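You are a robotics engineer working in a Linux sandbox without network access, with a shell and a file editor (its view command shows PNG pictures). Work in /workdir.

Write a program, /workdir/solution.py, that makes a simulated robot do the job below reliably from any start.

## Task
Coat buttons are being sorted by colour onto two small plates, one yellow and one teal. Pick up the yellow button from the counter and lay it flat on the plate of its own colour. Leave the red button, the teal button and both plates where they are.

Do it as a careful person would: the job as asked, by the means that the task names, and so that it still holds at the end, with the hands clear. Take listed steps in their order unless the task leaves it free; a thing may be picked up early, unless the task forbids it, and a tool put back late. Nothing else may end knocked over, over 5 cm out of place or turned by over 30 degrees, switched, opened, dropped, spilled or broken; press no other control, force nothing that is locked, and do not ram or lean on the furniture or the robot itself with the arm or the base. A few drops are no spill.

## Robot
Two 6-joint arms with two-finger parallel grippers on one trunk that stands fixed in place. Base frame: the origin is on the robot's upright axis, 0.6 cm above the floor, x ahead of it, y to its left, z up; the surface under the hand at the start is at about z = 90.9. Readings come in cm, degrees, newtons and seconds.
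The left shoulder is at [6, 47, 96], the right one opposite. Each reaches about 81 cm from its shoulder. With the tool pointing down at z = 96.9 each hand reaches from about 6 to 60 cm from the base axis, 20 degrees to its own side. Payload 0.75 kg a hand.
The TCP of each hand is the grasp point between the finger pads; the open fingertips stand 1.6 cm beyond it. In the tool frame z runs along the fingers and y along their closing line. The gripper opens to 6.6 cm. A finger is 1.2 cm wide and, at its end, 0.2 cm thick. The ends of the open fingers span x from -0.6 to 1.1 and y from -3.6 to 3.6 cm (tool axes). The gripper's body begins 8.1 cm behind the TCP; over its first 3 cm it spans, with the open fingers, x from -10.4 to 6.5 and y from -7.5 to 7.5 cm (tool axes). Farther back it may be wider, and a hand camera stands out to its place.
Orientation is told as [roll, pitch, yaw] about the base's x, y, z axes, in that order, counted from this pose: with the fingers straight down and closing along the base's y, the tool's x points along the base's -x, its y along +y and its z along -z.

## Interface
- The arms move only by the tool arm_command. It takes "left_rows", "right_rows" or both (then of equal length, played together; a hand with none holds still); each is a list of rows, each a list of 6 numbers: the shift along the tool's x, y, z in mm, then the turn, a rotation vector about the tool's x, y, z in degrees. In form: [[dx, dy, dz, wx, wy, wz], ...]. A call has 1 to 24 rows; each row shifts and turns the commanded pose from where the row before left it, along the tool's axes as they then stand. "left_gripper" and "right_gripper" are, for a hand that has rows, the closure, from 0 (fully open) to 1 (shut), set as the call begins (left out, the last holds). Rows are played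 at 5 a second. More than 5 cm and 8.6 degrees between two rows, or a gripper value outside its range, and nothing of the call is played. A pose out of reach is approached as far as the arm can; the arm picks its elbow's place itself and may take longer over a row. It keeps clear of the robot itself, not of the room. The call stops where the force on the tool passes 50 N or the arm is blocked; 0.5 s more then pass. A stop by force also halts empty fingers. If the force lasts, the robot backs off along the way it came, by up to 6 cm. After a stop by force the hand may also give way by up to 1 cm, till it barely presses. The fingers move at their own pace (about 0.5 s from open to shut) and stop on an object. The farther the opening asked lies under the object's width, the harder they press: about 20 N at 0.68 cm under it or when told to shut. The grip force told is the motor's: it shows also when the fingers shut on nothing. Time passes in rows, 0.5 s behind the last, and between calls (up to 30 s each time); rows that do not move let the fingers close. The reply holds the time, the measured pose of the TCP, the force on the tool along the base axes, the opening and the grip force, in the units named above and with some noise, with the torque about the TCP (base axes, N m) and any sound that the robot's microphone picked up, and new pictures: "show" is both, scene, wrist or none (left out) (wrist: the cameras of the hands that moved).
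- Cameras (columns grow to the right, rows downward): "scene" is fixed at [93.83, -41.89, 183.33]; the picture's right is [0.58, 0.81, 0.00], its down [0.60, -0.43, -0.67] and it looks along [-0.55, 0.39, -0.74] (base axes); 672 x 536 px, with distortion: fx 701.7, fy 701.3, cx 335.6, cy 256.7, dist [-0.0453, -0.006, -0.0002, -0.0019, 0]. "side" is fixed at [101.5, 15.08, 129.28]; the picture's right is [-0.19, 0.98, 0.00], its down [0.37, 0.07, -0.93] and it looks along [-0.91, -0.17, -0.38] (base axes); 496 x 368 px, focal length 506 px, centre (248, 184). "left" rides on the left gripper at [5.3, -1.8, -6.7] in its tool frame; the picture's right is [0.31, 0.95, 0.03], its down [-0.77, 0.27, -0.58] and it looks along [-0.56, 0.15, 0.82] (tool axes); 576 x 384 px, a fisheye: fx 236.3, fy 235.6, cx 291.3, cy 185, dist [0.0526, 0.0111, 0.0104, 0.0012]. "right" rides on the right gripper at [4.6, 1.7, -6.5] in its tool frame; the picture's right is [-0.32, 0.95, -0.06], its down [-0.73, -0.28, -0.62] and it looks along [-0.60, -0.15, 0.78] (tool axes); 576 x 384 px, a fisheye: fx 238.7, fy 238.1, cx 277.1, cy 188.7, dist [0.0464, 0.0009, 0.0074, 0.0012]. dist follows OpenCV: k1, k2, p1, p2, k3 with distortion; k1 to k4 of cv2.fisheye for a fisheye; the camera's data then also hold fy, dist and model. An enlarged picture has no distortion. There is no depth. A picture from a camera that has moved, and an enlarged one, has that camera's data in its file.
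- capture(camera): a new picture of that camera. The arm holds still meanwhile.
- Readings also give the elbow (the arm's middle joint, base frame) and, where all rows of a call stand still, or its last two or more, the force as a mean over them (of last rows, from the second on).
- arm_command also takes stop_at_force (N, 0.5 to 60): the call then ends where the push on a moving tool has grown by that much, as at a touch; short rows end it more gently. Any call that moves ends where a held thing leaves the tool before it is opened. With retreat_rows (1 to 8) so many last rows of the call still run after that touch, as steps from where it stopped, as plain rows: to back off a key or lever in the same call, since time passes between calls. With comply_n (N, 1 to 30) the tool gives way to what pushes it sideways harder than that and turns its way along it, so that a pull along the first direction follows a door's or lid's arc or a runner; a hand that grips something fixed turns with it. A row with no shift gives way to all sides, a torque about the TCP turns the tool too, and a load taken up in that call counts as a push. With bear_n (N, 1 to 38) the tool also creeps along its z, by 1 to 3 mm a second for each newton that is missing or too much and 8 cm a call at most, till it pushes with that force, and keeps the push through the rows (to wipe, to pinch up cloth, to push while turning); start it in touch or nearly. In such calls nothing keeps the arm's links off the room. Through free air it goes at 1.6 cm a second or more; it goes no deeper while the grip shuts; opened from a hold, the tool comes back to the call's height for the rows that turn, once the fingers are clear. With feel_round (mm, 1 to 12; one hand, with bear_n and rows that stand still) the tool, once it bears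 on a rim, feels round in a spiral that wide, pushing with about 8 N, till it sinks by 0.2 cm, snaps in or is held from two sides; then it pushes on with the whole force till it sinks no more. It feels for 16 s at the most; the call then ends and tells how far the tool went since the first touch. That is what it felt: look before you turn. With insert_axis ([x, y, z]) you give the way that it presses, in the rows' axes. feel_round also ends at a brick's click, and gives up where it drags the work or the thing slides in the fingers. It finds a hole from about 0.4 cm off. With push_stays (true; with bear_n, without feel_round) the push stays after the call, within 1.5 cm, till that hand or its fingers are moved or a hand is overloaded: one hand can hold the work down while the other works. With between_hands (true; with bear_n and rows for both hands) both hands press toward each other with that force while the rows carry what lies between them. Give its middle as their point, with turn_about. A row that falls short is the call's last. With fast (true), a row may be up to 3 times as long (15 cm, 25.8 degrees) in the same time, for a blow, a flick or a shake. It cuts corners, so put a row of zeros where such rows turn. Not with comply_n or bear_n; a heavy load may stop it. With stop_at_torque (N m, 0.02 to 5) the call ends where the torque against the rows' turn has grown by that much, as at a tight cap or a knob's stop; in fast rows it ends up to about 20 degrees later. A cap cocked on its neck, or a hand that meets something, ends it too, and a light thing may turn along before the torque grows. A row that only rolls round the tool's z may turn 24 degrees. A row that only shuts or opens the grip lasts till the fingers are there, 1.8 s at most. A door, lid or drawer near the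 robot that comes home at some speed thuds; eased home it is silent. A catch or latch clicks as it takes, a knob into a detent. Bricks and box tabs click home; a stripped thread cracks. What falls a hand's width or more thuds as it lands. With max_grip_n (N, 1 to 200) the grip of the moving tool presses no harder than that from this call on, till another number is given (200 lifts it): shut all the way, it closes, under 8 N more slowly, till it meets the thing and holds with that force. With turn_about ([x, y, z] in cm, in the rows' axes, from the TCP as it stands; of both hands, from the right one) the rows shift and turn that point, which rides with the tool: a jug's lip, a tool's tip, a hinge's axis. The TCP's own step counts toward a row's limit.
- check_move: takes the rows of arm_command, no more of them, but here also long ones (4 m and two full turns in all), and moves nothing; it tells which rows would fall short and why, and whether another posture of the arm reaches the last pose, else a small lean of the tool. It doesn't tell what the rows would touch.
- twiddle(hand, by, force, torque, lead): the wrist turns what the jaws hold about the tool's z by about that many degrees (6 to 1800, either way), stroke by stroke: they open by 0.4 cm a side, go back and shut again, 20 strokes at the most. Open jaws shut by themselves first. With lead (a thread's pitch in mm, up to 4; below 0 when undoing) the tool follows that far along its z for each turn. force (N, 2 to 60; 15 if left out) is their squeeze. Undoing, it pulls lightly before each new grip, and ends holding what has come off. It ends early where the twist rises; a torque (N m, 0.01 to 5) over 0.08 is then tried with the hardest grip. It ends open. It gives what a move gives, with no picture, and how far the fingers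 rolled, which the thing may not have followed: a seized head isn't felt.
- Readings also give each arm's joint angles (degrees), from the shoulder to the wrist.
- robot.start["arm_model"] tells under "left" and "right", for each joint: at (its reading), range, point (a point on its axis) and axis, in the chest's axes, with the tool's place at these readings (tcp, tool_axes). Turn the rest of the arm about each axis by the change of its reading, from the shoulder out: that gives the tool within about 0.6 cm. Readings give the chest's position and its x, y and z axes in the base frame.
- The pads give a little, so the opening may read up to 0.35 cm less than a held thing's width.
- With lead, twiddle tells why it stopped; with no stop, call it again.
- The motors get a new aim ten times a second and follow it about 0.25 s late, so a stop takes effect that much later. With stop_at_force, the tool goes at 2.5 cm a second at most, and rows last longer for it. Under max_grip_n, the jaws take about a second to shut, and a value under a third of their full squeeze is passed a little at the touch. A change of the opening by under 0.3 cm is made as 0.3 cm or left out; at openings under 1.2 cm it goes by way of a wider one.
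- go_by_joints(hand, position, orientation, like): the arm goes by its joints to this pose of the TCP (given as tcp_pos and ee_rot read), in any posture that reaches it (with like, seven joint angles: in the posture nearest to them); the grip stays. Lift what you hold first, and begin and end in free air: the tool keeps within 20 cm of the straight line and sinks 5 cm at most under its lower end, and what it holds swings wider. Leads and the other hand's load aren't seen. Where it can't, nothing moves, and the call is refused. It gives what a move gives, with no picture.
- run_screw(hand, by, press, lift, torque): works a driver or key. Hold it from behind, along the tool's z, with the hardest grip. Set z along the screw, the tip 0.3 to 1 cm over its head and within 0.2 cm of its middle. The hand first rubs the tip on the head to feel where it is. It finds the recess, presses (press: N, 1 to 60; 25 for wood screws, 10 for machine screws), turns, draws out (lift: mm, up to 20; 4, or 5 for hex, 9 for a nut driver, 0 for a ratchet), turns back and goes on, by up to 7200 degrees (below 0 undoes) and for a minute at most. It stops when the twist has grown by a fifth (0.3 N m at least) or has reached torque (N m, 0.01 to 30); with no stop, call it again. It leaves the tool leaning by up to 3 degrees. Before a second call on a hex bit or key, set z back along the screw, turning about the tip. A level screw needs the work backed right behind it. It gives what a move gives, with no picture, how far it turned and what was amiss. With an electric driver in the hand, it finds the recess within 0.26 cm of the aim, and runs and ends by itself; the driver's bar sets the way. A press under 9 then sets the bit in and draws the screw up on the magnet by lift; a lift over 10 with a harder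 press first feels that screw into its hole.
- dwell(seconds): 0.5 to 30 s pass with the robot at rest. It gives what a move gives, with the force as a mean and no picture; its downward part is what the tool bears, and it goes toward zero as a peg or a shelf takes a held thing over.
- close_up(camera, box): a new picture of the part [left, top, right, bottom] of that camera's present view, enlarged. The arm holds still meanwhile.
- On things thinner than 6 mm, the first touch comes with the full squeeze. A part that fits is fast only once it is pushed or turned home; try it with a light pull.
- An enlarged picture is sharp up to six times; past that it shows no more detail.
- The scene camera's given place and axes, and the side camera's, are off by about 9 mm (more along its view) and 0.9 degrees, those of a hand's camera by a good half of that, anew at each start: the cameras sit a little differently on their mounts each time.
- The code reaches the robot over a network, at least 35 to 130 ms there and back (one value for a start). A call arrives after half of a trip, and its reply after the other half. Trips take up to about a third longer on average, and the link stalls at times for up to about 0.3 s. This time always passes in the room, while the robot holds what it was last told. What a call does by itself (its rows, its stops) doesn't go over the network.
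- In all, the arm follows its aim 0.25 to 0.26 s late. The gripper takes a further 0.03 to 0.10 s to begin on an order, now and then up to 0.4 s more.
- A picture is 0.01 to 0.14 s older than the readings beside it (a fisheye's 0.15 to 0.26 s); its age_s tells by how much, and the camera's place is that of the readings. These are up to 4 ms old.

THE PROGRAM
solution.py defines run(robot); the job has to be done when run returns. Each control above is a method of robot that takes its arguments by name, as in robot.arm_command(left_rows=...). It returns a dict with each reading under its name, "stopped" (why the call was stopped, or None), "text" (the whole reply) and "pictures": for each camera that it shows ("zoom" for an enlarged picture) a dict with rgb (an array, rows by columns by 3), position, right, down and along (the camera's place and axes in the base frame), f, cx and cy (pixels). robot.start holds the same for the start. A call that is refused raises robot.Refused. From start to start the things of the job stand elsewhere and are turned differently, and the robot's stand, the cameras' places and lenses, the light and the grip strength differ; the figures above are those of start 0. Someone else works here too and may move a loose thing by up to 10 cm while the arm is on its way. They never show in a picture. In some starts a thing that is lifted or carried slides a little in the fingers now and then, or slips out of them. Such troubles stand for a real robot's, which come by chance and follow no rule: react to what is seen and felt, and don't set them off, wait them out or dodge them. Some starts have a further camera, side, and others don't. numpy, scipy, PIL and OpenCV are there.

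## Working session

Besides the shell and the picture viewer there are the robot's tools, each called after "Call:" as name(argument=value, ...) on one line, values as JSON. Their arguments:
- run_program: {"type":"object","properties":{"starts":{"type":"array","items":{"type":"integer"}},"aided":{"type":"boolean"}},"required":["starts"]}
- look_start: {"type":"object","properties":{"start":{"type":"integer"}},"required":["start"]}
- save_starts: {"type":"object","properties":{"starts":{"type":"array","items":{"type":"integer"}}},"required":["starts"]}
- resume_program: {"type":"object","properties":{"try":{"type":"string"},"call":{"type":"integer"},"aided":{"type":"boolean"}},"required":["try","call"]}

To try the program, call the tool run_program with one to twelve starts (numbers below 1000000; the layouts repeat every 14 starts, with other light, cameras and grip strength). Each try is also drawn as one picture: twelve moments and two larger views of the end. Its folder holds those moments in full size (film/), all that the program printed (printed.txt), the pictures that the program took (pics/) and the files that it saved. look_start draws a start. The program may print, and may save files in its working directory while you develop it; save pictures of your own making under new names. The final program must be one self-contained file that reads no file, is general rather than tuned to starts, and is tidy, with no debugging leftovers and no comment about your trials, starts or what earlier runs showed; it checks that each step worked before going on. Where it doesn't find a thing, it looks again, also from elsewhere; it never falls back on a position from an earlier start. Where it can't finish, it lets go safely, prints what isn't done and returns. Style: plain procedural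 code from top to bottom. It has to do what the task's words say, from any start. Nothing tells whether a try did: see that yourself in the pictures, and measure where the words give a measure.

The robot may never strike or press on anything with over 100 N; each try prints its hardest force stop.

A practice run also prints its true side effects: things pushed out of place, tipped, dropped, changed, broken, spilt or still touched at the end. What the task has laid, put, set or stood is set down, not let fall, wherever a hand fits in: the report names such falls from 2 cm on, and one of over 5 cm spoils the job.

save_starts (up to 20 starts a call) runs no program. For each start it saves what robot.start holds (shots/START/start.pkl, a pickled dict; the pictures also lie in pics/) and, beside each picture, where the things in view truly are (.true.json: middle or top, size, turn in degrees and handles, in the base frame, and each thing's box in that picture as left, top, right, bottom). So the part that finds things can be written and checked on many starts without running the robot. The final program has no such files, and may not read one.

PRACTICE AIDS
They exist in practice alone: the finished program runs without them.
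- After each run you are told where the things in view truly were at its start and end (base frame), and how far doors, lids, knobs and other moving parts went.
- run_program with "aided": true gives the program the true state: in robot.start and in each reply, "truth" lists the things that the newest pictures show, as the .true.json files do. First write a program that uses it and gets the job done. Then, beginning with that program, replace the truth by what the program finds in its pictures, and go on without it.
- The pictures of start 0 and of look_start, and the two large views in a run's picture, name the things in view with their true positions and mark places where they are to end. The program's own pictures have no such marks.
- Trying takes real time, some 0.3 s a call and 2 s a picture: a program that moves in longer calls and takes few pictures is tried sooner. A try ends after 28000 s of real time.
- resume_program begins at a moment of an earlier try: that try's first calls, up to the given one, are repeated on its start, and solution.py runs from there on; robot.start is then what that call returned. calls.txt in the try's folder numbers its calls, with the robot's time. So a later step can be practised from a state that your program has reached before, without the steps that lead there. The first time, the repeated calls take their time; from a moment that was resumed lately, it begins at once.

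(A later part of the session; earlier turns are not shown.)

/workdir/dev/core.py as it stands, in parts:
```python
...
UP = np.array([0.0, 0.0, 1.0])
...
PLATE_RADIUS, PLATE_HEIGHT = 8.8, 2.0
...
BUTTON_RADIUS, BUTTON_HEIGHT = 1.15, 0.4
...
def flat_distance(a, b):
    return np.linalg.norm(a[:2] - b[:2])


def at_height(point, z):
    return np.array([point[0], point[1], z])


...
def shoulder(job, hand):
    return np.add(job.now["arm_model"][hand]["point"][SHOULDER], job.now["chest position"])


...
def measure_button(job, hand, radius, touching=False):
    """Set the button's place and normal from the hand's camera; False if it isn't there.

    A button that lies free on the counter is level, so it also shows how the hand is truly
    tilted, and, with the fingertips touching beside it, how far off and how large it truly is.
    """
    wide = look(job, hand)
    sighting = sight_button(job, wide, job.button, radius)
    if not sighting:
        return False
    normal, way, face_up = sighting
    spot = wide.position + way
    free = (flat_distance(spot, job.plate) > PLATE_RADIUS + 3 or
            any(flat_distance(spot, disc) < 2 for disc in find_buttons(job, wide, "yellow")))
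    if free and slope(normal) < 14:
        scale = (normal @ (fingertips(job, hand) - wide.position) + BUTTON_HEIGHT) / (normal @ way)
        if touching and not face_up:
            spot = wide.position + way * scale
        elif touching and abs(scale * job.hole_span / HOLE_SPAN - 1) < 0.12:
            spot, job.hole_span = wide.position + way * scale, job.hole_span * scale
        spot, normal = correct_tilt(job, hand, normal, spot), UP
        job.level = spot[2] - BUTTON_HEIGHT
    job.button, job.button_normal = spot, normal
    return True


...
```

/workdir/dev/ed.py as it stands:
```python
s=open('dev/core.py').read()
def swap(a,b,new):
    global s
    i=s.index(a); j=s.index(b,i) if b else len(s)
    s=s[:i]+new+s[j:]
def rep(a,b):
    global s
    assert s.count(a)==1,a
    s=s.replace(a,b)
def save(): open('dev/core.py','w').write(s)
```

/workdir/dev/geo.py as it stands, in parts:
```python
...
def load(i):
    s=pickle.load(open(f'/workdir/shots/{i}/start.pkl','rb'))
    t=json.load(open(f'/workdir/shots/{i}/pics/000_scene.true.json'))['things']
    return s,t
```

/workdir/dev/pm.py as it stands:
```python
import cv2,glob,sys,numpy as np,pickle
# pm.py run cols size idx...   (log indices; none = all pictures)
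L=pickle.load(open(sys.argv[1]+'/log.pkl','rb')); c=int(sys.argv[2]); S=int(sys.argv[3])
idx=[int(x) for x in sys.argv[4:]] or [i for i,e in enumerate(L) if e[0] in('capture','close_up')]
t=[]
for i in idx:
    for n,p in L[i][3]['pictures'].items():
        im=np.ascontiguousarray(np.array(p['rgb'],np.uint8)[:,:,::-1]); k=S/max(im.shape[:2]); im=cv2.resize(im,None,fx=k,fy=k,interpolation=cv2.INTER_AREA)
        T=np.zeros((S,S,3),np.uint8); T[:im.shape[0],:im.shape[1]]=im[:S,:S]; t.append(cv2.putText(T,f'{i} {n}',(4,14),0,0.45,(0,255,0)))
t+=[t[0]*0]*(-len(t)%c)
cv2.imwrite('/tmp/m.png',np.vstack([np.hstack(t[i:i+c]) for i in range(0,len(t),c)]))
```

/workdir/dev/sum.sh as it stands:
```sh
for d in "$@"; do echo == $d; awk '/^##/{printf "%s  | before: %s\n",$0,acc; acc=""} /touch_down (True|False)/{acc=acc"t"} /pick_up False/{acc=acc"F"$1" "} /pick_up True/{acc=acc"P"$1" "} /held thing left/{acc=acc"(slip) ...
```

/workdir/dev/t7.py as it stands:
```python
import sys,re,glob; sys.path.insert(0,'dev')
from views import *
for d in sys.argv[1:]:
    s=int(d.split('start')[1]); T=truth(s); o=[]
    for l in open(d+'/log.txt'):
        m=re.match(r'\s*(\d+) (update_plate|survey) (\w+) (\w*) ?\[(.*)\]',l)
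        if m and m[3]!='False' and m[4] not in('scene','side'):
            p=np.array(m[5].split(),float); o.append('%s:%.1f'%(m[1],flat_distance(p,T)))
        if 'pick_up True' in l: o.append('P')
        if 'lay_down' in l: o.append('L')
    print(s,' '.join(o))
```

Call:
run_program(starts=[98,99,100,101,102,103,104,105,107,109])

```text
start 98: the program ran to its end; ended at 83 s after 76 calls; force stops 0; side effects: none; picture: runs/018_start98/film.png
truly, at the start (base frame, cm): coat button middle [33.2, 7.6, 91.1], turned 29.0 degrees; used plate middle [47.1, 3.0, 91.9], turned 3.0 degrees; coat button middle [40.5, -9.0, 91.1], turned 95.0 degrees; small plate middle [51.4, 27.1, 91.9], turned 95.0 degrees; coat button middle [51.4, 27.1, 91.6], turned 95.0 degrees; dishwasher program dial middle [27.4, 12.1, 79.6], turned to 0.0 degrees (shut 0.0, open 240.0); slow cooker dial middle [30.1, 45.2, 96.9], turned to 0.0 degrees (shut 0.0, open 150.0); slow cooker lid middle [43.7, 51.5, 111.5], turned -65.0 degrees; slow cooker middle [43.6, 51.5, 100.2], turned -65.0 degrees
truly, at the end (base frame, cm): coat button middle [47.2, 2.7, 91.6], turned 38.0 degrees; used plate middle [47.1, 3.0, 91.9], turned 3.0 degrees; coat button middle [40.5, -9.0, 91.1], turned 95.0 degrees; small plate middle [51.4, 27.1, 91.9], turned 95.0 degrees; coat button middle [51.4, 27.1, 91.6], turned 95.0 degrees; dishwasher program dial middle [27.4, 12.1, 79.6], turned to 0.0 degrees (shut 0.0, open 240.0); slow cooker dial middle [30.1, 45.2, 96.9], turned to 0.0 degrees (shut 0.0, open 150.0); slow cooker lid middle [43.7, 51.5, 111.5], turned -65.0 degrees; slow cooker middle [43.6, 51.5, 100.2], turned -65.0 degrees
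truly, parts that move: dishwasher program dial turns from 0 (shut) to 240 (open) degrees: 0 at the start, 0 to 0 on the way, 0 at the end; slow cooker dial turns from 0 (shut) to 150 (open) degrees: 0 at the start, 0 to 0 on the way, 0 at the end
The yellow button lies flat on the yellow plate.

start 99: the program ran to its end; ended at 56 s after 56 calls; force stops 0; side effects: none; picture: runs/018_start99/film.png
truly, at the start (base frame, cm): coat button middle [32.7, 14.3, 92.6], turned 50.0 degrees; used plate middle [50.5, 7.4, 93.4], turned -87.0 degrees; slow cooker dial middle [36.9, 48.7, 98.4], turned to 0.0 degrees (shut 0.0, open 150.0); small plate middle [55.8, 28.2, 93.4], turned 88.0 degrees; coat button middle [55.8, 28.2, 93.1], turned 88.0 degrees; slow cooker lid middle [51.2, 53.4, 113.0], turned -72.0 degrees; slow cooker middle [51.1, 53.4, 101.7], turned -72.0 degrees; coat button middle [40.6, -6.3, 92.6], turned 88.0 degrees; faucet spout middle [69.3, -51.2, 113.0], turned to 0.0 degrees (shut -20.0, open 95.0); dishcloth middle [70.1, -45.1, 101.5], its own corners [[70.4, -50.9, 96.0], [70.6, -40.2, 96.4], [69.9, -39.9, 96.6], [70.3, -50.4, 96.7]], 15% lying open
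truly, at the end (base frame, cm): coat button middle [50.6, 7.4, 93.1], turned 59.0 degrees; used plate middle [50.4, 7.4, 93.4], turned -87.0 degrees; small plate middle [55.8, 28.2, 93.4], turned 88.0 degrees; coat button middle [55.8, 28.2, 93.1], turned 88.0 degrees; coat button middle [40.6, -6.3, 92.6], turned 88.0 degrees; faucet spout middle [69.3, -51.2, 113.0], turned to 0.0 degrees (shut -20.0, open 95.0); slow cooker lid middle [51.2, 53.4, 113.0], turned -72.0 degrees; slow cooker middle [51.1, 53.4, 101.7], turned -72.0 degrees; dishcloth middle [70.1, -45.1, 101.5], its own corners [[70.4, -50.9, 96.0], [70.6, -40.2, 96.4], [69.9, -39.9, 96.6], [70.3, -50.4, 96.7]], 15% lying open
truly, parts that move: slow cooker dial turns from 0 (shut) to 150 (open) degrees: 0 at the start, 0 to 0 on the way, 0 at the end; faucet spout turns from -20 (shut) to 95 (open) degrees: 0 at the start, 0 to 0 on the way, 0 at the end
The yellow button lies flat on the yellow plate.

start 100: the program ran to its end; ended at 71 s after 62 calls; force stops 0; side effects: none; picture: runs/018_start100/film.png
truly, at the start (base frame, cm): coat button middle [38.8, 0.9, 91.1], turned -142.0 degrees; used plate middle [52.4, 11.3, 91.9], turned 116.0 degrees; coat button middle [42.7, -3.3, 91.1], turned 95.0 degrees; dishwasher program dial middle [29.5, 17.8, 79.7], turned to 0.0 degrees (shut 0.0, open 240.0); small plate middle [53.4, 32.9, 91.9], turned 95.0 degrees; coat button middle [53.4, 32.9, 91.6], turned 95.0 degrees; slow cooker dial middle [32.0, 50.8, 96.9], turned to 0.0 degrees (shut 0.0, open 150.0); slow cooker lid middle [45.5, 57.3, 111.5], turned -65.0 degrees; slow cooker middle [45.5, 57.2, 100.2], turned -65.0 degrees
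truly, at the end (base frame, cm): coat button middle [52.5, 11.5, 91.6], turned -125.0 degrees; used plate middle [52.5, 11.5, 91.9], turned 116.0 degrees; small plate middle [53.4, 32.9, 91.9], turned 95.0 degrees; coat button middle [53.4, 32.9, 91.6], turned 95.0 degrees; coat button middle [42.7, -3.3, 91.1], turned 95.0 degrees; slow cooker dial middle [32.0, 50.8, 96.9], turned to 0.0 degrees (shut 0.0, open 150.0); slow cooker lid middle [45.5, 57.3, 111.5], turned -65.0 degrees; slow cooker middle [45.5, 57.2, 100.2], turned -65.0 degrees
truly, parts that move: dishwasher program dial turns from 0 (shut) to 240 (open) degrees: 0 at the start, 0 to 0 on the way, 0 at the end; slow cooker dial turns from 0 (shut) to 150 (open) degrees: 0 at the start, 0 to 0 on the way, 0 at the end
The yellow button lies flat on the yellow plate.

start 101: the program ran to its end; ended at 76 s after 70 calls; force stops 0; side effects: none; picture: runs/018_start101/film.png
truly, at the start (base frame, cm): coat button middle [34.0, 19.8, 91.3], turned -165.0 degrees; used plate middle [50.4, 5.1, 92.1], turned 87.0 degrees; coat button middle [39.6, -5.8, 91.3], turned 87.0 degrees; slow cooker dial middle [36.7, 49.3, 97.0], turned to 0.0 degrees (shut 0.0, open 150.0); dishwasher start button middle [29.0, -11.1, 79.2], slid to -0.0 (shut 0.0, open 0.2); slow cooker lid middle [51.1, 53.7, 111.7], turned -73.0 degrees; dishwasher program dial middle [29.5, 16.9, 79.8], turned to 0.0 degrees (shut 0.0, open 240.0); small plate middle [55.3, 28.5, 92.1], turned 87.0 degrees; coat button middle [55.3, 28.5, 91.8], turned 87.0 degrees; slow cooker middle [51.0, 53.7, 100.4], turned -73.0 degrees
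truly, at the end (base frame, cm): coat button middle [50.8, 5.2, 91.8], turned -147.0 degrees; used plate middle [50.7, 5.2, 92.1], turned 87.0 degrees; coat button middle [39.6, -5.8, 91.3], turned 87.0 degrees; small plate middle [55.3, 28.5, 92.1], turned 87.0 degrees; coat button middle [55.3, 28.5, 91.8], turned 87.0 degrees; dishwasher program dial middle [29.5, 16.9, 79.8], turned to 0.0 degrees (shut 0.0, open 240.0); dishwasher start button middle [29.0, -11.1, 79.2], slid to -0.0 (shut 0.0, open 0.2); slow cooker dial middle [36.7, 49.3, 97.0], turned to 0.0 degrees (shut 0.0, open 150.0); slow cooker lid middle [51.1, 53.7, 111.7], turned -73.0 degrees; slow cooker middle [51.0, 53.7, 100.4], turned -73.0 degrees
truly, parts that move: slow cooker dial turns from 0 (shut) to 150 (open) degrees: 0 at the start, 0 to 0 on the way, 0 at the end; dishwasher start button slides from 0 (shut) to 2 (open) mm: -0 at the start, -0 to -0 on the way, -0 at the end; dishwasher program dial turns from 0 (shut) to 240 (open) degrees: 0 at the start, 0 to 0 on the way, 0 at the end
The yellow button lies flat on the yellow plate.

start 102: the program ran to its end; ended at 56 s after 55 calls; force stops 0; side effects: none; picture: runs/018_start102/film.png
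truly, at the start (base frame, cm): coat button middle [33.3, 9.4, 91.2], turned 31.0 degrees; used plate middle [48.1, 8.6, 92.0], turned -98.0 degrees; coat button middle [42.3, -4.9, 91.2], turned 91.0 degrees; dishwasher program dial middle [30.6, 17.0, 79.7], turned to 0.0 degrees (shut 0.0, open 240.0); small plate middle [55.6, 30.4, 92.0], turned 91.0 degrees; coat button middle [55.6, 30.4, 91.7], turned 91.0 degrees; slow cooker dial middle [35.5, 49.8, 97.0], turned to 0.0 degrees (shut 0.0, open 150.0); slow cooker lid middle [49.5, 55.2, 111.6], turned -69.0 degrees; slow cooker middle [49.5, 55.2, 100.3], turned -69.0 degrees
truly, at the end (base frame, cm): coat button middle [48.1, 8.9, 91.7], turned 42.0 degrees; used plate middle [48.1, 9.0, 92.0], turned -98.0 degrees; coat button middle [42.3, -4.9, 91.2], turned 91.0 degrees; small plate middle [55.6, 30.4, 92.0], turned 91.0 degrees; coat button middle [55.6, 30.4, 91.7], turned 91.0 degrees; dishwasher program dial middle [30.6, 17.0, 79.7], turned to 0.0 degrees (shut 0.0, open 240.0); slow cooker lid middle [49.5, 55.2, 111.6], turned -69.0 degrees; slow cooker middle [49.5, 55.2, 100.3], turned -69.0 degrees
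truly, parts that move: dishwasher program dial turns from 0 (shut) to 240 (open) degrees: 0 at the start, 0 to 0 on the way, 0 at the end; slow cooker dial turns from 0 (shut) to 150 (open) degrees: 0 at the start, 0 to 0 on the way, 0 at the end
The yellow button lies flat on the yellow plate.

start 103: the program ran to its end; ended at 63 s after 61 calls; force stops 0; side effects: none; picture: runs/018_start103/film.png
truly, at the start (base frame, cm): coat button middle [33.4, -1.0, 90.8], turned -104.0 degrees; used plate middle [45.0, 11.3, 91.6], turned -94.0 degrees; coat button middle [38.4, -4.0, 90.8], turned 87.0 degrees; small plate middle [54.1, 30.3, 91.6], turned 87.0 degrees; coat button middle [54.1, 30.3, 91.3], turned 87.0 degrees; dishwasher start button middle [27.8, -9.2, 78.7], slid to -0.0 (shut 0.0, open 0.2); slow cooker dial middle [35.5, 51.1, 96.6], turned to 0.0 degrees (shut 0.0, open 150.0); slow cooker lid middle [49.8, 55.6, 111.2], turned -73.0 degrees; slow cooker middle [49.8, 55.5, 99.9], turned -73.0 degrees
truly, at the end (base frame, cm): coat button middle [45.0, 11.2, 91.3], turned -86.0 degrees; used plate middle [45.0, 11.3, 91.6], turned -94.0 degrees; small plate middle [54.1, 30.3, 91.6], turned 87.0 degrees; coat button middle [54.1, 30.3, 91.3], turned 87.0 degrees; coat button middle [38.4, -4.0, 90.8], turned 87.0 degrees; dishwasher start button middle [27.8, -9.2, 78.7], slid to -0.0 (shut 0.0, open 0.2); slow cooker middle [49.8, 55.5, 99.9], turned -73.0 degrees; faucet spout middle [66.5, -49.2, 111.2], turned to 0.0 degrees (shut -20.0, open 95.0)
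truly, parts that move: dishwasher start button slides from 0 (shut) to 2 (open) mm: -0 at the start, -0 to -0 on the way, -0 at the end; slow cooker dial turns from 0 (shut) to 150 (open) degrees: 0 at the start, 0 to 0 on the way, 0 at the end; faucet spout turns from -20 (shut) to 95 (open) degrees: 0 at the start, 0 to 0 on the way, 0 at the end
The yellow button lies flat on the yellow plate.

start 104: the program ran to its end; ended at 60 s after 59 calls; force stops 0; side effects: none; picture: runs/018_start104/film.png
truly, at the start (base frame, cm): coat button middle [38.7, -2.7, 92.4], turned 149.0 degrees; used plate middle [50.4, 1.8, 93.2], turned -86.0 degrees; coat button middle [41.7, -9.2, 92.4], turned 91.0 degrees; dishwasher program dial middle [30.1, 12.8, 80.9], turned to 0.0 degrees (shut 0.0, open 240.0); slow cooker dial middle [35.2, 45.6, 98.2], turned to 0.0 degrees (shut 0.0, open 150.0); small plate middle [55.1, 26.0, 93.2], turned 91.0 degrees; coat button middle [55.1, 26.0, 92.9], turned 91.0 degrees; slow cooker lid middle [49.2, 50.9, 112.8], turned -69.0 degrees
truly, at the end (base frame, cm): coat button middle [50.1, 1.9, 92.9], turned 160.0 degrees; used plate middle [50.4, 1.8, 93.2], turned -86.0 degrees; coat button middle [41.7, -9.2, 92.4], turned 91.0 degrees; small plate middle [55.1, 26.0, 93.2], turned 91.0 degrees; coat button middle [55.1, 26.0, 92.9], turned 91.0 degrees; slow cooker dial middle [35.2, 45.6, 98.2], turned to 0.0 degrees (shut 0.0, open 150.0); slow cooker lid middle [49.2, 50.9, 112.8], turned -69.0 degrees; slow cooker middle [49.1, 50.9, 101.5], turned -69.0 degrees
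truly, parts that move: dishwasher program dial turns from 0 (shut) to 240 (open) degrees: 0 at the start, 0 to 0 on the way, 0 at the end; slow cooker dial turns from 0 (shut) to 150 (open) degrees: 0 at the start, 0 to 0 on the way, 0 at the end
The yellow button lies flat on the yellow plate.

start 105: the program ran to its end; ended at 76 s after 73 calls; force stops 0; side effects: none; picture: runs/018_start105/film.png
truly, at the start (base frame, cm): coat button middle [34.5, 12.6, 92.7], turned 38.0 degrees; used plate middle [50.2, 12.4, 93.5], turned 5.0 degrees; coat button middle [40.3, 3.2, 92.7], turned 96.0 degrees; small plate middle [50.4, 39.5, 93.5], turned 96.0 degrees; coat button middle [50.4, 39.5, 93.2], turned 96.0 degrees; dishwasher program dial middle [26.7, 24.0, 81.2], turned to 0.0 degrees (shut 0.0, open 240.0); slow cooker dial middle [28.7, 57.1, 98.4], turned to 0.0 degrees (shut 0.0, open 150.0); slow cooker lid middle [42.2, 63.7, 113.1], turned -64.0 degrees; slow cooker middle [42.1, 63.7, 101.8], turned -64.0 degrees
truly, at the end (base frame, cm): coat button middle [50.2, 12.2, 93.2], turned 53.0 degrees; used plate middle [50.2, 12.4, 93.5], turned 5.0 degrees; coat button middle [40.3, 3.2, 92.7], turned 96.0 degrees; small plate middle [50.4, 39.5, 93.5], turned 96.0 degrees; coat button middle [50.4, 39.5, 93.2], turned 96.0 degrees; slow cooker dial middle [28.7, 57.1, 98.4], turned to 0.0 degrees (shut 0.0, open 150.0)
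truly, parts that move: dishwasher program dial turns from 0 (shut) to 240 (open) degrees: 0 at the start, 0 to 0 on the way, 0 at the end; slow cooker dial turns from 0 (shut) to 150 (open) degrees: 0 at the start, 0 to 0 on the way, 0 at the end
The yellow button lies flat on the yellow plate.

start 107: the program ran to its end; ended at 67 s after 63 calls; force stops 0; side effects: none; picture: runs/018_start107/film.png
truly, at the start (base frame, cm): coat button middle [36.0, 10.1, 92.6], turned -38.0 degrees; used plate middle [49.3, -5.5, 93.4], turned -1.0 degrees; coat button middle [38.0, -13.3, 92.6], turned 87.0 degrees; dishwasher program dial middle [27.7, 9.4, 81.1], turned to 0.0 degrees (shut 0.0, open 240.0); slow cooker dial middle [34.8, 41.8, 98.4], turned to 0.0 degrees (shut 0.0, open 150.0); small plate middle [53.5, 21.0, 93.4], turned 87.0 degrees; coat button middle [53.5, 21.0, 93.1], turned 87.0 degrees; slow cooker lid middle [49.1, 46.3, 113.0], turned -73.0 degrees; slow cooker middle [49.0, 46.2, 101.7], turned -73.0 degrees
truly, at the end (base frame, cm): coat button middle [48.3, -4.3, 93.1], turned -41.0 degrees; used plate middle [49.4, -5.5, 93.4], turned -1.0 degrees; coat button middle [38.0, -13.3, 92.6], turned 87.0 degrees; small plate middle [53.5, 21.0, 93.4], turned 87.0 degrees; coat button middle [53.5, 21.0, 93.1], turned 87.0 degrees; slow cooker dial middle [34.8, 41.8, 98.4], turned to 0.0 degrees (shut 0.0, open 150.0); slow cooker lid middle [49.1, 46.3, 113.0], turned -73.0 degrees
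truly, parts that move: dishwasher program dial turns from 0 (shut) to 240 (open) degrees: 0 at the start, 0 to 0 on the way, 0 at the end; slow cooker dial turns from 0 (shut) to 150 (open) degrees: 0 at the start, 0 to 0 on the way, 0 at the end
The yellow button lies flat on the yellow plate.

start 109: the program ran to its end; ended at 90 s after 84 calls; force stops 0; side effects: none; picture: runs/018_start109/film.png
truly, at the start (base frame, cm): coat button middle [36.8, 8.6, 90.8], turned 152.0 degrees; used plate middle [50.9, 6.9, 91.6], turned 93.0 degrees; coat button middle [42.2, -8.2, 90.8], turned 97.0 degrees; dishwasher program dial middle [28.4, 12.4, 79.3], turned to 0.0 degrees (shut 0.0, open 240.0); small plate middle [51.9, 28.2, 91.6], turned 97.0 degrees; coat button middle [51.9, 28.2, 91.3], turned 97.0 degrees; slow cooker dial middle [30.1, 45.5, 96.6], turned to 0.0 degrees (shut 0.0, open 150.0); slow cooker lid middle [43.5, 52.3, 111.2], turned -63.0 degrees; slow cooker middle [43.4, 52.3, 99.9], turned -63.0 degrees
truly, at the end (base frame, cm): coat button middle [50.8, 6.8, 91.3], turned 166.0 degrees; used plate middle [50.8, 6.9, 91.6], turned 93.0 degrees; small plate middle [51.9, 28.2, 91.6], turned 97.0 degrees; coat button middle [51.9, 28.2, 91.3], turned 97.0 degrees; coat button middle [42.2, -8.2, 90.8], turned 97.0 degrees; dishwasher program dial middle [28.4, 12.4, 79.3], turned to 0.0 degrees (shut 0.0, open 240.0); slow cooker dial middle [30.1, 45.5, 96.6], turned to 0.0 degrees (shut 0.0, open 150.0); slow cooker lid middle [43.5, 52.3, 111.2], turned -63.0 degrees; slow cooker middle [43.4, 52.3, 99.9], turned -63.0 degrees
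truly, parts that move: dishwasher program dial turns from 0 (shut) to 240 (open) degrees: 0 at the start, 0 to 0 on the way, 0 at the end; slow cooker dial turns from 0 (shut) to 150 (open) degrees: 0 at the start, 0 to 0 on the way, 0 at the end
The yellow button lies flat on the yellow plate.
```

```bash
cd /workdir && bash dev/sum.sh runs/017_* runs/018_* | paste - -; python3 dev/t7.py runs/018_*; python3 - <<'E'
import pickle,glob,numpy as np
for d in sorted(glob.glob('/workdir/runs/018_*')):
    L=pickle.load(open(d+'/log.pkl','rb'))
    F=[(round(float(np.linalg.norm(r[h+'_ft_force'])),1),t) for n,t,k,r in L if n=='arm_command' for h in('left','right') if h+'_rows' in k]
    print(d[-8:],max(F))
E
cat dev/exp8.py; cat dev/core.py dev/exp8.py dev/tail.py > solution.py
```

```text
== runs/017_start91	tP36 t
== runs/017_start94	tP36 t
== runs/017_start96	tP36 t
== runs/018_start100	tP37 t
== runs/018_start101	tP39 t
== runs/018_start102	tP32 t
== runs/018_start103	tP38 t
== runs/018_start104	tP35 t
== runs/018_start105	ttP49 t
== runs/018_start107	tP39 t
== runs/018_start109	tmF34 tP62 t
== runs/018_start98	ttP51 t
== runs/018_start99	tP32 t
100 4:0.9 19:0.4 P 38:0.4 42:0.4 L 55:0.3 61:0.2
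101 4:1.9 P 46:0.3 L 63:0.6 69:0.7
102 4:0.8 P 38:0.3 L 47:0.3 54:0.3
103 4:0.7 20:0.4 P 39:0.1 43:0.4 L 53:0.4 60:0.5
104 4:0.1 19:1.1 P 36:0.8 39:0.2 L 52:0.1 58:0.2
105 4:0.4 19:1.0 P 55:0.6 L 65:0.6 72:0.8
107 4:0.1 19:0.2 P 46:0.8 L 56:0.7 62:0.6
109 4:1.4 19:0.3 45:0.3 P 63:0.1 67:0.5 L 77:0.4 83:0.4
98 4:0.5 P 57:0.3 L 69:0.4 75:0.4
99 4:1.2 P 39:0.6 L 49:0.6 55:0.6
start100 (33.2, 'hover/travel')
start101 (37.1, 'lay_down/travel')
start102 (35.0, 'lay_down/touch_down')
start103 (29.1, 'hover/travel')
start104 (32.9, 'lay_down/touch_down')
start105 (34.9, 'lay_down/travel')
start107 (41.2, 'move_button/let_go')
start109 (33.1, 'lay_down/travel')
_start98 (36.0, 'let_go/set_opening')
_start99 (33.4, 'lay_down/touch_down')

def mkjob(robot):
    return SimpleNamespace(robot=robot, now=dict(robot.start), hand=None, mount={}, hole_span=HOLE_SPAN,
        lag={hand: np.zeros(7) for hand in HANDS}, tilt={hand: np.eye(3) for hand in HANDS})
def tr(job,msg):
    T=job.robot.capture(camera=job.hand)['truth']
    P=[t for t in T if t['name']=='used plate']
    if not P: return _say('##',msg,'no plate')
    p=np.array(P[0]['centre']); B=sorted([t for t in T if t['name']=='coat button'],key=lambda t:flat_distance(np.array(t['centre']),p))
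    _say('##',msg,'plate',p,P[0]['tilt'],*(['btn r %.1f dz %.1f tilt'%(flat_distance(np.array(B[0]['centre']),p),B[0]['centre'][2]-p[2]+1),B[0]['tilt']] if B else []))
RADII=(4.5,5.6,7.3,8.5,9.1,9.7)
def experiment(robot):
    job=mkjob(robot); survey(job); move_button(job); tr(job,'first')
    for r in RADII:
        h=job.hand
        for _ in range(3):
            if inspect_button(job,h,0) and pick_up(job,h,0): break
            let_go(job,h); search_button(job)
        hd=bearing(job,h,job.plate); spot=at_height(job.plate-(r+.4)*ahead_and_across(hd+20)[0],job.level+CARRY_HEIGHT)
        travel(job,h,spot,level_axes(job,h,hd,job.grip_lean+3),holding=True); let_go(job,h); tr(job,'drop %s'%r)
        try: move_button(job)
        except Unfinished as e: _say('##',e); tr(job,'fail'); return
        tr(job,'after')
```

Call:
run_program(starts=[60,62,64], aided=true)

```text
start 60: the program ran to its end; ended at 520 s after 481 calls; force stops 0; side effects: none; picture: runs/019_start60/film.png
truly, at the start (base frame, cm): coat button middle [33.3, 9.4, 91.2], turned 31.0 degrees; used plate middle [48.1, 8.6, 92.0], turned -98.0 degrees; coat button middle [42.3, -4.9, 91.2], turned 91.0 degrees; slow cooker dial middle [35.5, 49.8, 97.0], turned to 0.0 degrees (shut 0.0, open 150.0); dishwasher program dial middle [30.6, 17.0, 79.7], turned to 0.0 degrees (shut 0.0, open 240.0); small plate middle [55.6, 30.4, 92.0], turned 91.0 degrees; coat button middle [55.6, 30.4, 91.7], turned 91.0 degrees; slow cooker lid middle [49.5, 55.3, 111.6], turned -69.0 degrees; slow cooker middle [49.4, 55.2, 100.3], turned -69.0 degrees
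truly, at the end (base frame, cm): coat button middle [49.0, 7.9, 91.7], turned -75.0 degrees; used plate middle [49.1, 7.8, 92.0], turned -106.0 degrees; coat button middle [42.3, -4.9, 91.2], turned 91.0 degrees; small plate middle [55.6, 30.4, 92.0], turned 91.0 degrees; coat button middle [55.6, 30.4, 91.7], turned 91.0 degrees; dishwasher program dial middle [30.6, 17.0, 79.7], turned to 0.0 degrees (shut 0.0, open 240.0); slow cooker dial middle [35.5, 49.8, 97.0], turned to 0.0 degrees (shut 0.0, open 150.0); slow cooker lid middle [49.5, 55.3, 111.6], turned -69.0 degrees; slow cooker middle [49.4, 55.2, 100.3], turned -69.0 degrees
truly, parts that move: slow cooker dial turns from 0 (shut) to 150 (open) degrees: 0 at the start, 0 to 0 on the way, 0 at the end; dishwasher program dial turns from 0 (shut) to 240 (open) degrees: 0 at the start, 0 to 0 on the way, 0 at the end

start 62: the program ran to its end; ended at 1303 s after 1182 calls; force stops 0; side effects: button doesn't lie flat; picture: runs/019_start62/film.png
truly, at the start (base frame, cm): coat button middle [38.7, -2.7, 92.4], turned 149.0 degrees; used plate middle [50.4, 1.8, 93.2], turned -86.0 degrees; coat button middle [41.7, -9.2, 92.4], turned 91.0 degrees; dishwasher program dial middle [30.1, 12.8, 80.9], turned to 0.0 degrees (shut 0.0, open 240.0); small plate middle [55.1, 26.0, 93.2], turned 91.0 degrees; coat button middle [55.1, 26.0, 92.9], turned 91.0 degrees; slow cooker dial middle [35.2, 45.6, 98.2], turned to 0.0 degrees (shut 0.0, open 150.0); slow cooker lid middle [49.2, 50.9, 112.8], turned -69.0 degrees
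truly, at the end (base frame, cm): coat button middle [43.0, 5.4, 93.3], turned 71.0 degrees; used plate middle [51.5, 1.4, 93.2], turned -93.0 degrees; coat button middle [41.7, -9.2, 92.4], turned 91.0 degrees; small plate middle [55.1, 26.0, 93.2], turned 91.0 degrees; coat button middle [55.1, 26.0, 92.9], turned 91.0 degrees; slow cooker dial middle [35.2, 45.6, 98.2], turned to 0.0 degrees (shut 0.0, open 150.0)
truly, parts that move: dishwasher program dial turns from 0 (shut) to 240 (open) degrees: 0 at the start, 0 to 0 on the way, 0 at the end; slow cooker dial turns from 0 (shut) to 150 (open) degrees: 0 at the start, 0 to 0 on the way, 0 at the end

start 64: the program ran to its end; ended at 471 s after 435 calls; force stops 0; side effects: none; picture: runs/019_start64/film.png
truly, at the start (base frame, cm): coat button middle [35.4, 16.1, 91.5], turned 9.0 degrees; used plate middle [48.9, 10.1, 92.3], turned 93.0 degrees; coat button middle [39.8, -5.5, 91.5], turned 93.0 degrees; small plate middle [51.7, 30.3, 92.3], turned 93.0 degrees; coat button middle [51.7, 30.3, 92.0], turned 93.0 degrees; slow cooker dial middle [30.9, 48.9, 97.3], turned to 0.0 degrees (shut 0.0, open 150.0); dishwasher start button middle [29.8, -11.9, 79.5], slid to -0.0 (shut 0.0, open 0.2); slow cooker lid middle [44.7, 54.9, 111.9], turned -67.0 degrees; dishwasher power button middle [27.8, 22.0, 79.5], slid to -0.0 (shut 0.0, open 0.2); dishwasher program dial middle [27.2, 16.0, 80.1], turned to 0.0 degrees (shut 0.0, open 240.0); slow cooker middle [44.6, 54.9, 100.6], turned -67.0 degrees
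truly, at the end (base frame, cm): coat button middle [50.8, 11.4, 92.0], turned -86.0 degrees; used plate middle [50.7, 11.5, 92.3], turned 90.0 degrees; small plate middle [51.7, 30.3, 92.3], turned 93.0 degrees; coat button middle [51.7, 30.3, 92.0], turned 93.0 degrees; coat button middle [39.8, -5.5, 91.5], turned 93.0 degrees; dishwasher program dial middle [27.2, 16.0, 80.1], turned to 0.0 degrees (shut 0.0, open 240.0); dishwasher power button middle [27.8, 22.0, 79.5], slid to -0.0 (shut 0.0, open 0.2); slow cooker dial middle [30.9, 48.9, 97.3], turned to 0.0 degrees (shut 0.0, open 150.0); slow cooker lid middle [44.7, 54.9, 111.9], turned -67.0 degrees; slow cooker middle [44.6, 54.9, 100.6], turned -67.0 degrees; dishwasher start button middle [29.8, -11.9, 79.5], slid to -0.0 (shut 0.0, open 0.2)
truly, parts that move: slow cooker dial turns from 0 (shut) to 150 (open) degrees: 0 at the start, 0 to 0 on the way, 0 at the end; dishwasher start button slides from 0 (shut) to 2 (open) mm: -0 at the start, -0 to -0 on the way, -0 at the end; dishwasher power button slides from 0 (shut) to 2 (open) mm: -0 at the start, -0 to -0 on the way, -0 at the end; dishwasher program dial turns from 0 (shut) to 240 (open) degrees: 0 at the start, 0 to 0 on the way, 0 at the end
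```

```bash
cd /workdir && bash dev/sum.sh runs/019_* | cut -c1-200; n=$(grep -n '^## drop' runs/019_start62/log.txt | tail -1 | cut -d: -f1); tail -n +$n runs/019_start62/log.txt | grep -E "measure_button|touch_down (True|False)|plan_grip|pick_up|spot_button" | head -30 | cut -c1-150
```

```text
== runs/019_start60
## first plate [48.1 8.6 92. ] 0 btn r 0.1 dz 0.7 tilt 0 | before: mF22 tP48 t
## drop 4.5 plate [48.2 8.6 92. ] 0 btn r 3.9 dz 0.7 tilt 0 | before: tP93 
## after plate [48.2 8.6 92. ] 0 btn r 0.1 dz 0.7 tilt 0 | before: tP125 t
## drop 5.6 plate [48.3 8.4 92. ] 0 btn r 3.4 dz 0.7 tilt 0 | before: tP174 
## after plate [48.3 8.4 92. ] 0 btn r 3.4 dz 0.7 tilt 0 | before: 
## drop 7.3 plate [48.4 8.3 92. ] 0 btn r 3.6 dz 0.7 tilt 0 | before: ttP225 
## after plate [48.4 8.3 92. ] 0 btn r 3.6 dz 0.7 tilt 0 | before: 
## drop 8.5 plate [48.4 8.3 92. ] 0 btn r 11.3 dz 0.2 tilt 180 | before: tP258 
## after no plate | before: tP285 t
## drop 9.1 plate [48.6 8.3 92. ] 0 btn r 9.1 dz 0.2 tilt 0 | before: ttP345 
## after plate [49. 7.9 92. ] 0 btn r 0.2 dz 0.7 tilt 0 | before: tP377 t
## drop 9.7 plate [49.1 7.8 92. ] 0 btn r 10.0 dz 0.2 tilt 0 | before: tP429 
## after plate [49.1 7.8 92. ] 0 btn r 0.1 dz 0.7 tilt 0 | before: tP459 t
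== runs/019_start62
## first plate [50.4 1.7 93.2] 0 btn r 0.6 dz 0.7 tilt 0 | before: tP42 t
## drop 4.5 plate [50.4 1.7 93.2] 0 btn r 4.2 dz 0.7 tilt 0 | before: tP86 
## after plate [50.5 1.8 93.2] 0 btn r 0.6 dz 0.7 tilt 0 | before: tP117 t
## drop 5.6 plate [50.5 1.8 93.2] 0 btn r 4.0 dz 0.7 tilt 0 | before: tP162 
## after plate [50.9 2. 93.2] 0 btn r 0.6 dz 0.7 tilt 0 | before: tP190 t
## drop 7.3 plate [51. 2. 93.2] 0 btn r 3.9 dz 0.7 tilt 0 | before: tP231 
## after plate [51. 1.9 93.2] 0 btn r 0.9 dz 0.7 tilt 0 | before: tP266 t
## drop 8.5 plate [51. 1.8 93.2] 0 btn r 9.1 dz 1.2 tilt 78 | before: tP305 
## the attempts are used up | before: ttttF395 ttttF474 ttttF573 ttttF660 ttttF738 ttttF826 ttttF907 ttttF1010 ttttF1098 ttttF1180 
## fail plate [51.5 1.4 93.2] 0 btn r 9.4 dz 1.1 tilt 63 | before: 
== runs/019_start64
## first plate [48.9 10.1 92.3] 0 btn r 0.3 dz 0.7 tilt 0 | before: tP37 t
## drop 4.5 plate [49.4 10.5 92.3] 0 btn r 4.0 dz 0.7 tilt 0 | before: tP87 
## after plate [49.5 10.6 92.3] 0 btn r 0.2 dz 0.7 tilt 0 | before: tP117 t
## drop 5.6 plate [49.9 10.9 92.3] 0 btn r 3.6 dz 0.7 tilt 0 | before: tP166 
## after plate [49.9 10.9 92.3] 0 btn r 3.6 dz 0.7 tilt 0 | before: 
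## drop 7.3 plate [50.1 11.3 92.3] 0 btn r 2.4 dz 0.7 tilt 0 | before: tP201 
## after plate [50.1 11.3 92.3] 0 btn r 2.4 dz 0.7 tilt 0 | before: 
## drop 8.5 plate [50.2 11.3 92.3] 0 btn r 1.9 dz 0.7 tilt 0 | before: tP239 
## after plate [50.2 11.3 92.3] 0 btn r 1.9 dz 0.7 tilt 0 | before: 
## drop 9.1 plate [50.5 11.6 92.3] 0 btn r 9.6 dz 0.2 tilt 180 | before: tP278 
## after plate [50.7 11.4 92.3] 0 btn r 0.4 dz 0.7 tilt 180 | before: t(slip)F309 tP339 t
## drop 9.7 plate [50.7 11.4 92.3] 0 btn r 11.2 dz 0.2 tilt 0 | before: tmP384 
## after plate [50.7 11.5 92.3] 0 btn r 0.1 dz 0.7 tilt 0 | before: tP412 t
312 spot_button [42.45  5.79 93.19] left
316 measure_button True btn [42.32  5.97 93.68] miss [ 0.57 -0.68 -6.27] tilt [ 0.88 -0.89  0.01] span 0.808 slope 26.3 r 8.9 roll 1.3
317 plan_grip (np.float64(-18.50842952535544), 7) 
320 measure_button True btn [42.21  5.74 93.41] miss [ 0.   -0.1  -3.41] tilt [ 0.88 -0.89  0.01] span 0.808 slope 33.4 r 9.4 roll 7.2
323 measure_button True btn [42.28  5.77 93.36] miss [ 0.28  0.24 -4.02] tilt [ 0.88 -0.89  0.01] span 0.808 slope 41.7 r 9.3 roll 15.6
333 touch_down True expected 93.06 got 92.68
335 measure_button True btn [42.34  5.72 93.29] miss [-0.03  0.07  0.38] tilt [ 0.88 -0.89  0.01] span 0.808 slope 55.0 r 9.3 roll 18.5
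339 measure_button True btn [42.39  5.68 93.33] miss [ 0.07  0.31 -3.63] tilt [ 0.88 -0.89  0.01] span 0.808 slope 41.9 r 9.2 roll 15.5
352 touch_down True expected 93.04 got 92.69
354 measure_button True btn [42.47  5.63 93.26] miss [0.19 0.07 0.36] tilt [ 0.88 -0.89  0.01] span 0.808 slope 58.2 r 9.1 roll 18.3
358 measure_button True btn [42.46  5.62 93.33] miss [ 0.07  0.2  -3.91] tilt [ 0.88 -0.89  0.01] span 0.808 slope 39.3 r 9.1 roll 15.4
372 touch_down True expected 93.02 got 92.69
374 measure_button True btn [42.42  5.63 93.26] miss [0.   0.   0.35] tilt [ 0.88 -0.89  0.01] span 0.808 slope 56.2 r 9.2 roll 18.3
378 measure_button True btn [42.46  5.62 93.34] miss [ 0.02  0.18 -3.44] tilt [ 0.88 -0.89  0.01] span 0.808 slope 40.2 r 9.1 roll 15.9
392 touch_down True expected 93.03 got 92.69
394 measure_button True btn [42.4   5.66 93.28] miss [0.03 0.01 0.37] tilt [ 0.88 -0.89  0.01] span 0.808 slope 56.5 r 9.2 roll 18.7
395 pick_up False 
398 spot_button [42.6   5.66 93.19] left
402 measure_button True btn [42.53  5.79 93.59] miss [ 0.53 -0.66 -5.83] tilt [ 0.88 -0.89  0.01] span 0.808 slope 12.5 r 9.5 roll 1.2
403 plan_grip (np.float64(-18.469722913901037), 8) 
406 measure_button True btn [42.41  5.65 93.44] miss [-0.01  0.08 -3.8 ] tilt [ 0.88 -0.89  0.01] span 0.808 slope 24.9 r 9.7 roll 1.0
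409 measure_button True btn [42.47  5.63 93.35] miss [ 0.12  0.26 -4.18] tilt [ 0.88 -0.89  0.01] span 0.808 slope 39.5 r 9.6 roll 16.0
419 touch_down True expected 93.04 got 92.70
421 measure_button True btn [42.41  5.64 93.28] miss [-0.07  0.06  0.36] tilt [ 0.88 -0.89  0.01] span 0.808 slope 57.2 r 9.7 roll 18.7
425 measure_button True btn [42.47  5.65 93.32] miss [ 0.12  0.09 -3.77] tilt [ 0.88 -0.89  0.01] span 0.808 slope 38.6 r 9.6 roll 15.8
436 touch_down True expected 93.00 got 92.66
438 measure_button True btn [42.41  5.65 93.26] miss [-0.02  0.08  0.39] tilt [ 0.88 -0.89  0.01] span 0.808 slope 57.0 r 9.7 roll 18.1
442 measure_button True btn [42.44  5.63 93.33] miss [-0.08  0.1  -3.36] tilt [ 0.88 -0.89  0.01] span 0.808 slope 39.5 r 9.6 roll 16.0
453 touch_down True expected 93.02 got 92.68
455 measure_button True btn [42.42  5.68 93.26] miss [0.02 0.11 0.37] tilt [ 0.88 -0.89  0.01] span 0.808 slope 57.0 r 9.7 roll 18.4
```

```bash
cd /workdir && python3 dev/pm.py runs/019_start62 3 420 315 322 334 316 323 335
```

```text
(no output)
```

View /tmp/m.png

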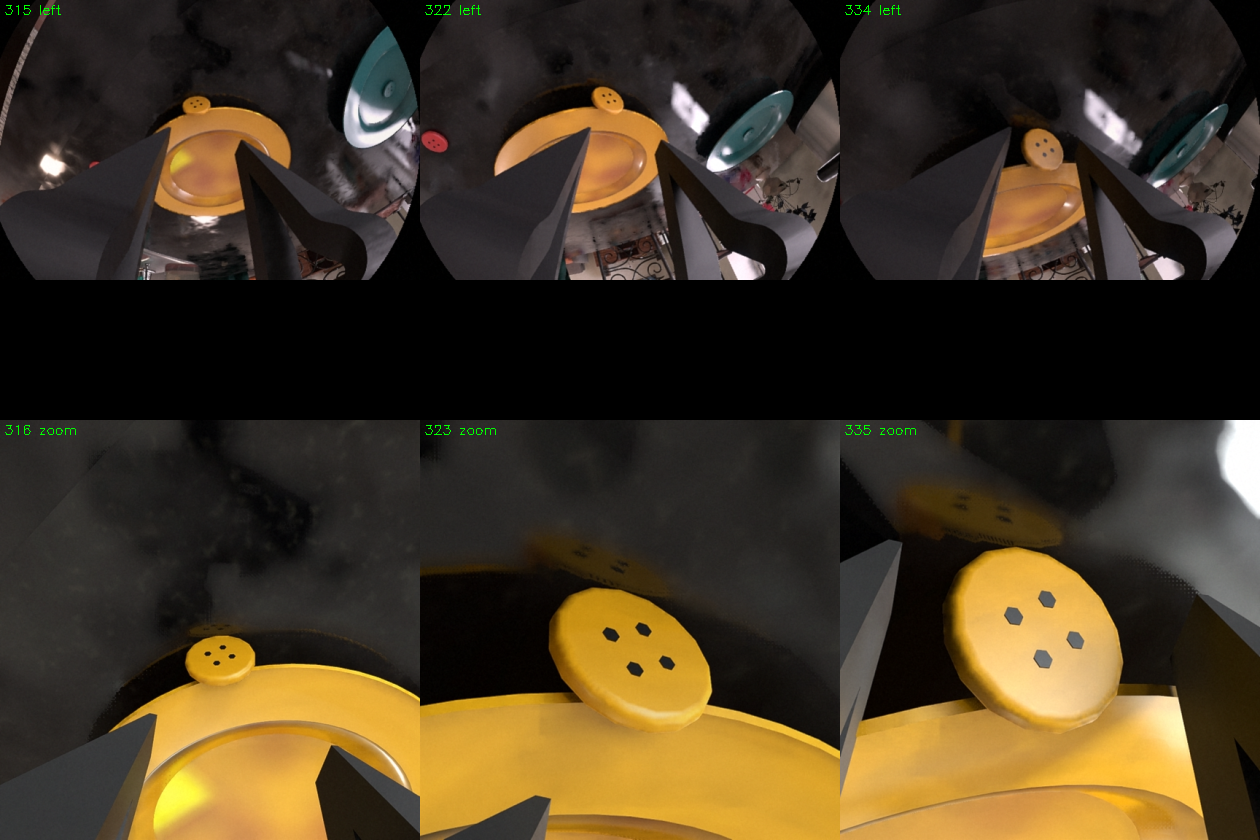

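```bash
cd /workdir && cp dev/core.py dev/core_v6.py && cat > /tmp/e.py <<'E'
import sys; sys.path.insert(0,'dev')
from ed import *
rep('''        job.level = spot[2] - BUTTON_HEIGHT
    job.button, job''','''        job.level = spot[2] - BUTTON_HEIGHT
    elif flat_distance(spot, job.plate) > PLATE_RADIUS - 0.7 and 0.8 < spot[2] - job.level < 1.8:
        spot, normal = at_height(spot, job.level + BUTTON_HEIGHT), UP
    job.button, job''')
rep('''how far off and how large it truly is.
''','''how far off and how large it truly is.
    One that stands propped against the plate's rim is gripped as if it lay on the counter.
''')
save()
E
python3 /tmp/e.py; python3 dev/lint.py dev/core.py; sed -n 305,314p runs/019_start62/calls.txt | cut -c1-140; grep -B6 '^## drop 8.5' runs/019_start62/log.txt | cut -c1-120
cat > dev/exp9.py <<'E'

_main=run
def experiment(robot):
    first=_pk.load(open('/workdir/shots/6/start.pkl','rb'))
    robot.start={**first,**robot.dwell(seconds=0.5),'pictures':first['pictures']}
    robot.start['arm_model']=ARM
    _main(robot)
E
python3 - <<'E'
import pickle,json,numpy as np
m=pickle.load(open('/workdir/runs/013_start62/log.pkl','rb'))[0][3]['arm_model']
s=open('/workdir/dev/exp9.py').read().replace("    first=_pk.load(open('/workdir/shots/6/start.pkl','rb'))\n","").replace("{**first,**robot.dwell(seconds=0.5),'pictures':first['pictures']}","{**robot.dwell(seconds=0.5),'pictures':dict.fromkeys(['scene','side','left','right'])}")
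open('/workdir/dev/exp9.py','w').write(s+'ARM='+json.dumps(m,default=lambda a:a.tolist())+'\n')
E
cat dev/core.py dev/exp9.py dev/tail.py > solution.py; python3 -c "import solution"
```

```text
dups []
unused ['run']
undefined give_up reason
undefined run reason
long [] 854
305 329.9 s arm_command
306 332.1 s arm_command
307 334.1 s arm_command
308 335.6 s arm_command
309 337.0 s arm_command
310 337.1 s capture
311 337.2 s capture
312 337.4 s close_up
313 340.8 s arm_command
314 342.2 s arm_command
   .305 settle      l t330 [49.88  2.86 95.57] [-2.2, -23.5, -44.2] Fz 6.6 w 2.2 22.8  
305 pick_up True 
   .306 travel      l t332 [46.16  4.63 95.39] [-1.7, -23.1, -44.3] Fz 3.5 w 2.2 22.1  
   .307 travel      l t334 [42.73  5.76 95.54] [-1.2, -24.0, -44.9] Fz 3.3 w 2.2 22.0  
   .308 set_opening l t336 [42.74  5.77 95.54] [-1.1, -24.0, -44.9] Fz 2.1 w 2.99 0.1  
   .309 let_go      l t337 [42.73  5.69 97.16] [-1.4, -25.8, -44.8] Fz -4.1 w 2.99 0.0  
## drop 8.5 plate [51.   1.8 93.2] 0 btn r 9.1 dz 1.2 tilt 78Traceback (most recent call last):
  File "<string>", line 1, in <module>
    import solution
  File "/workdir/solution.py", line 860, in <module>
    ARM={"left": {"at": [59.69, 9.82, 0.0, 71.11, 0.0, 99.81, 59.6], "range": [[-175.0, 175.0], [-104.0, 70.0], [0.0, 0.0], [2.0, 178.0], [-175.0, 175.0], [-105.0, 126.0], [-175.0, 175.0]], "point": [[6.0, 47.0, -4.8], [6.0, 47.0, 0.0], [6.0, 47.0, 0.0], [11.54, 37.52, 28.55], [21.51, 20.47, 31.7], [26.49, 11.94, 33.28], [26.42, 12.06, 22.8]], "axis": [[0.0, 0.0, -1.0], [0.8633, 0.5046, 0.0], [0.0, 0.0, 0.0], [0.8633, 0.5046, 0.0], [-0.4983, 0.8525, -0.1577], [0.8633, 0.5046, -0.0001], [0.0065, -0.011, 0.9999]], "slides": [false, false, false, false, false, false, false], "tcp": [26.37, 12.16, 13.3], "tool_axes": [[-1.0,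 0.0009, 0.0057], [0.0009, 0.9999, 0.011], [-0.0057, 0.011, -0.9999]]}, "right": {"at": [60.16, 15.55, 0.0, 63.15, 0.05, 102.15, 60.06], "range": [[-175.0, 175.0], [-104.0, 70.0], [0.0, 0.0], [2.0, 178.0], [-175.0, 175.0], [-105.0, 126.0], [-175.0, 175.0]], "point": [[6.0, -47.0, -4.81], [6.0, -47.0, 0.0], [6.0, -47.0, 0.0], [12.86, -35.05, 27.31], [22.61, -18.04, 31.22], [27.49, -9.53, 33.18], [27.41, -9.66, 22.71]], "axis": [[0.0, 0.0, 1.0], [-0.8674, 0.4975, 0.0], [0.0, 0.0, 0.0], [-0.8674, 0.4975, 0.0], [0.4879, 0.8506, 0.1959], [-0.8675, 0.4974, 0.0009], [-0.0082, -0.0124, -0.9999]], "slides": [false, false, false, false, false, false, false], "tcp": [27.34, -9.78, 13.21], "tool_axes": [[-1.0, -0.0011, 0.0074], [-0.0012, 0.9999, -0.0124], [-0.0074, -0.0124, -0.9999]]}}
                                                                                                                                                                                                                                                                                                                                                                                                                                                                                                                                                 ^^^^^
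NameError: name 'false' is not defined. Did you mean: 'False'?
```

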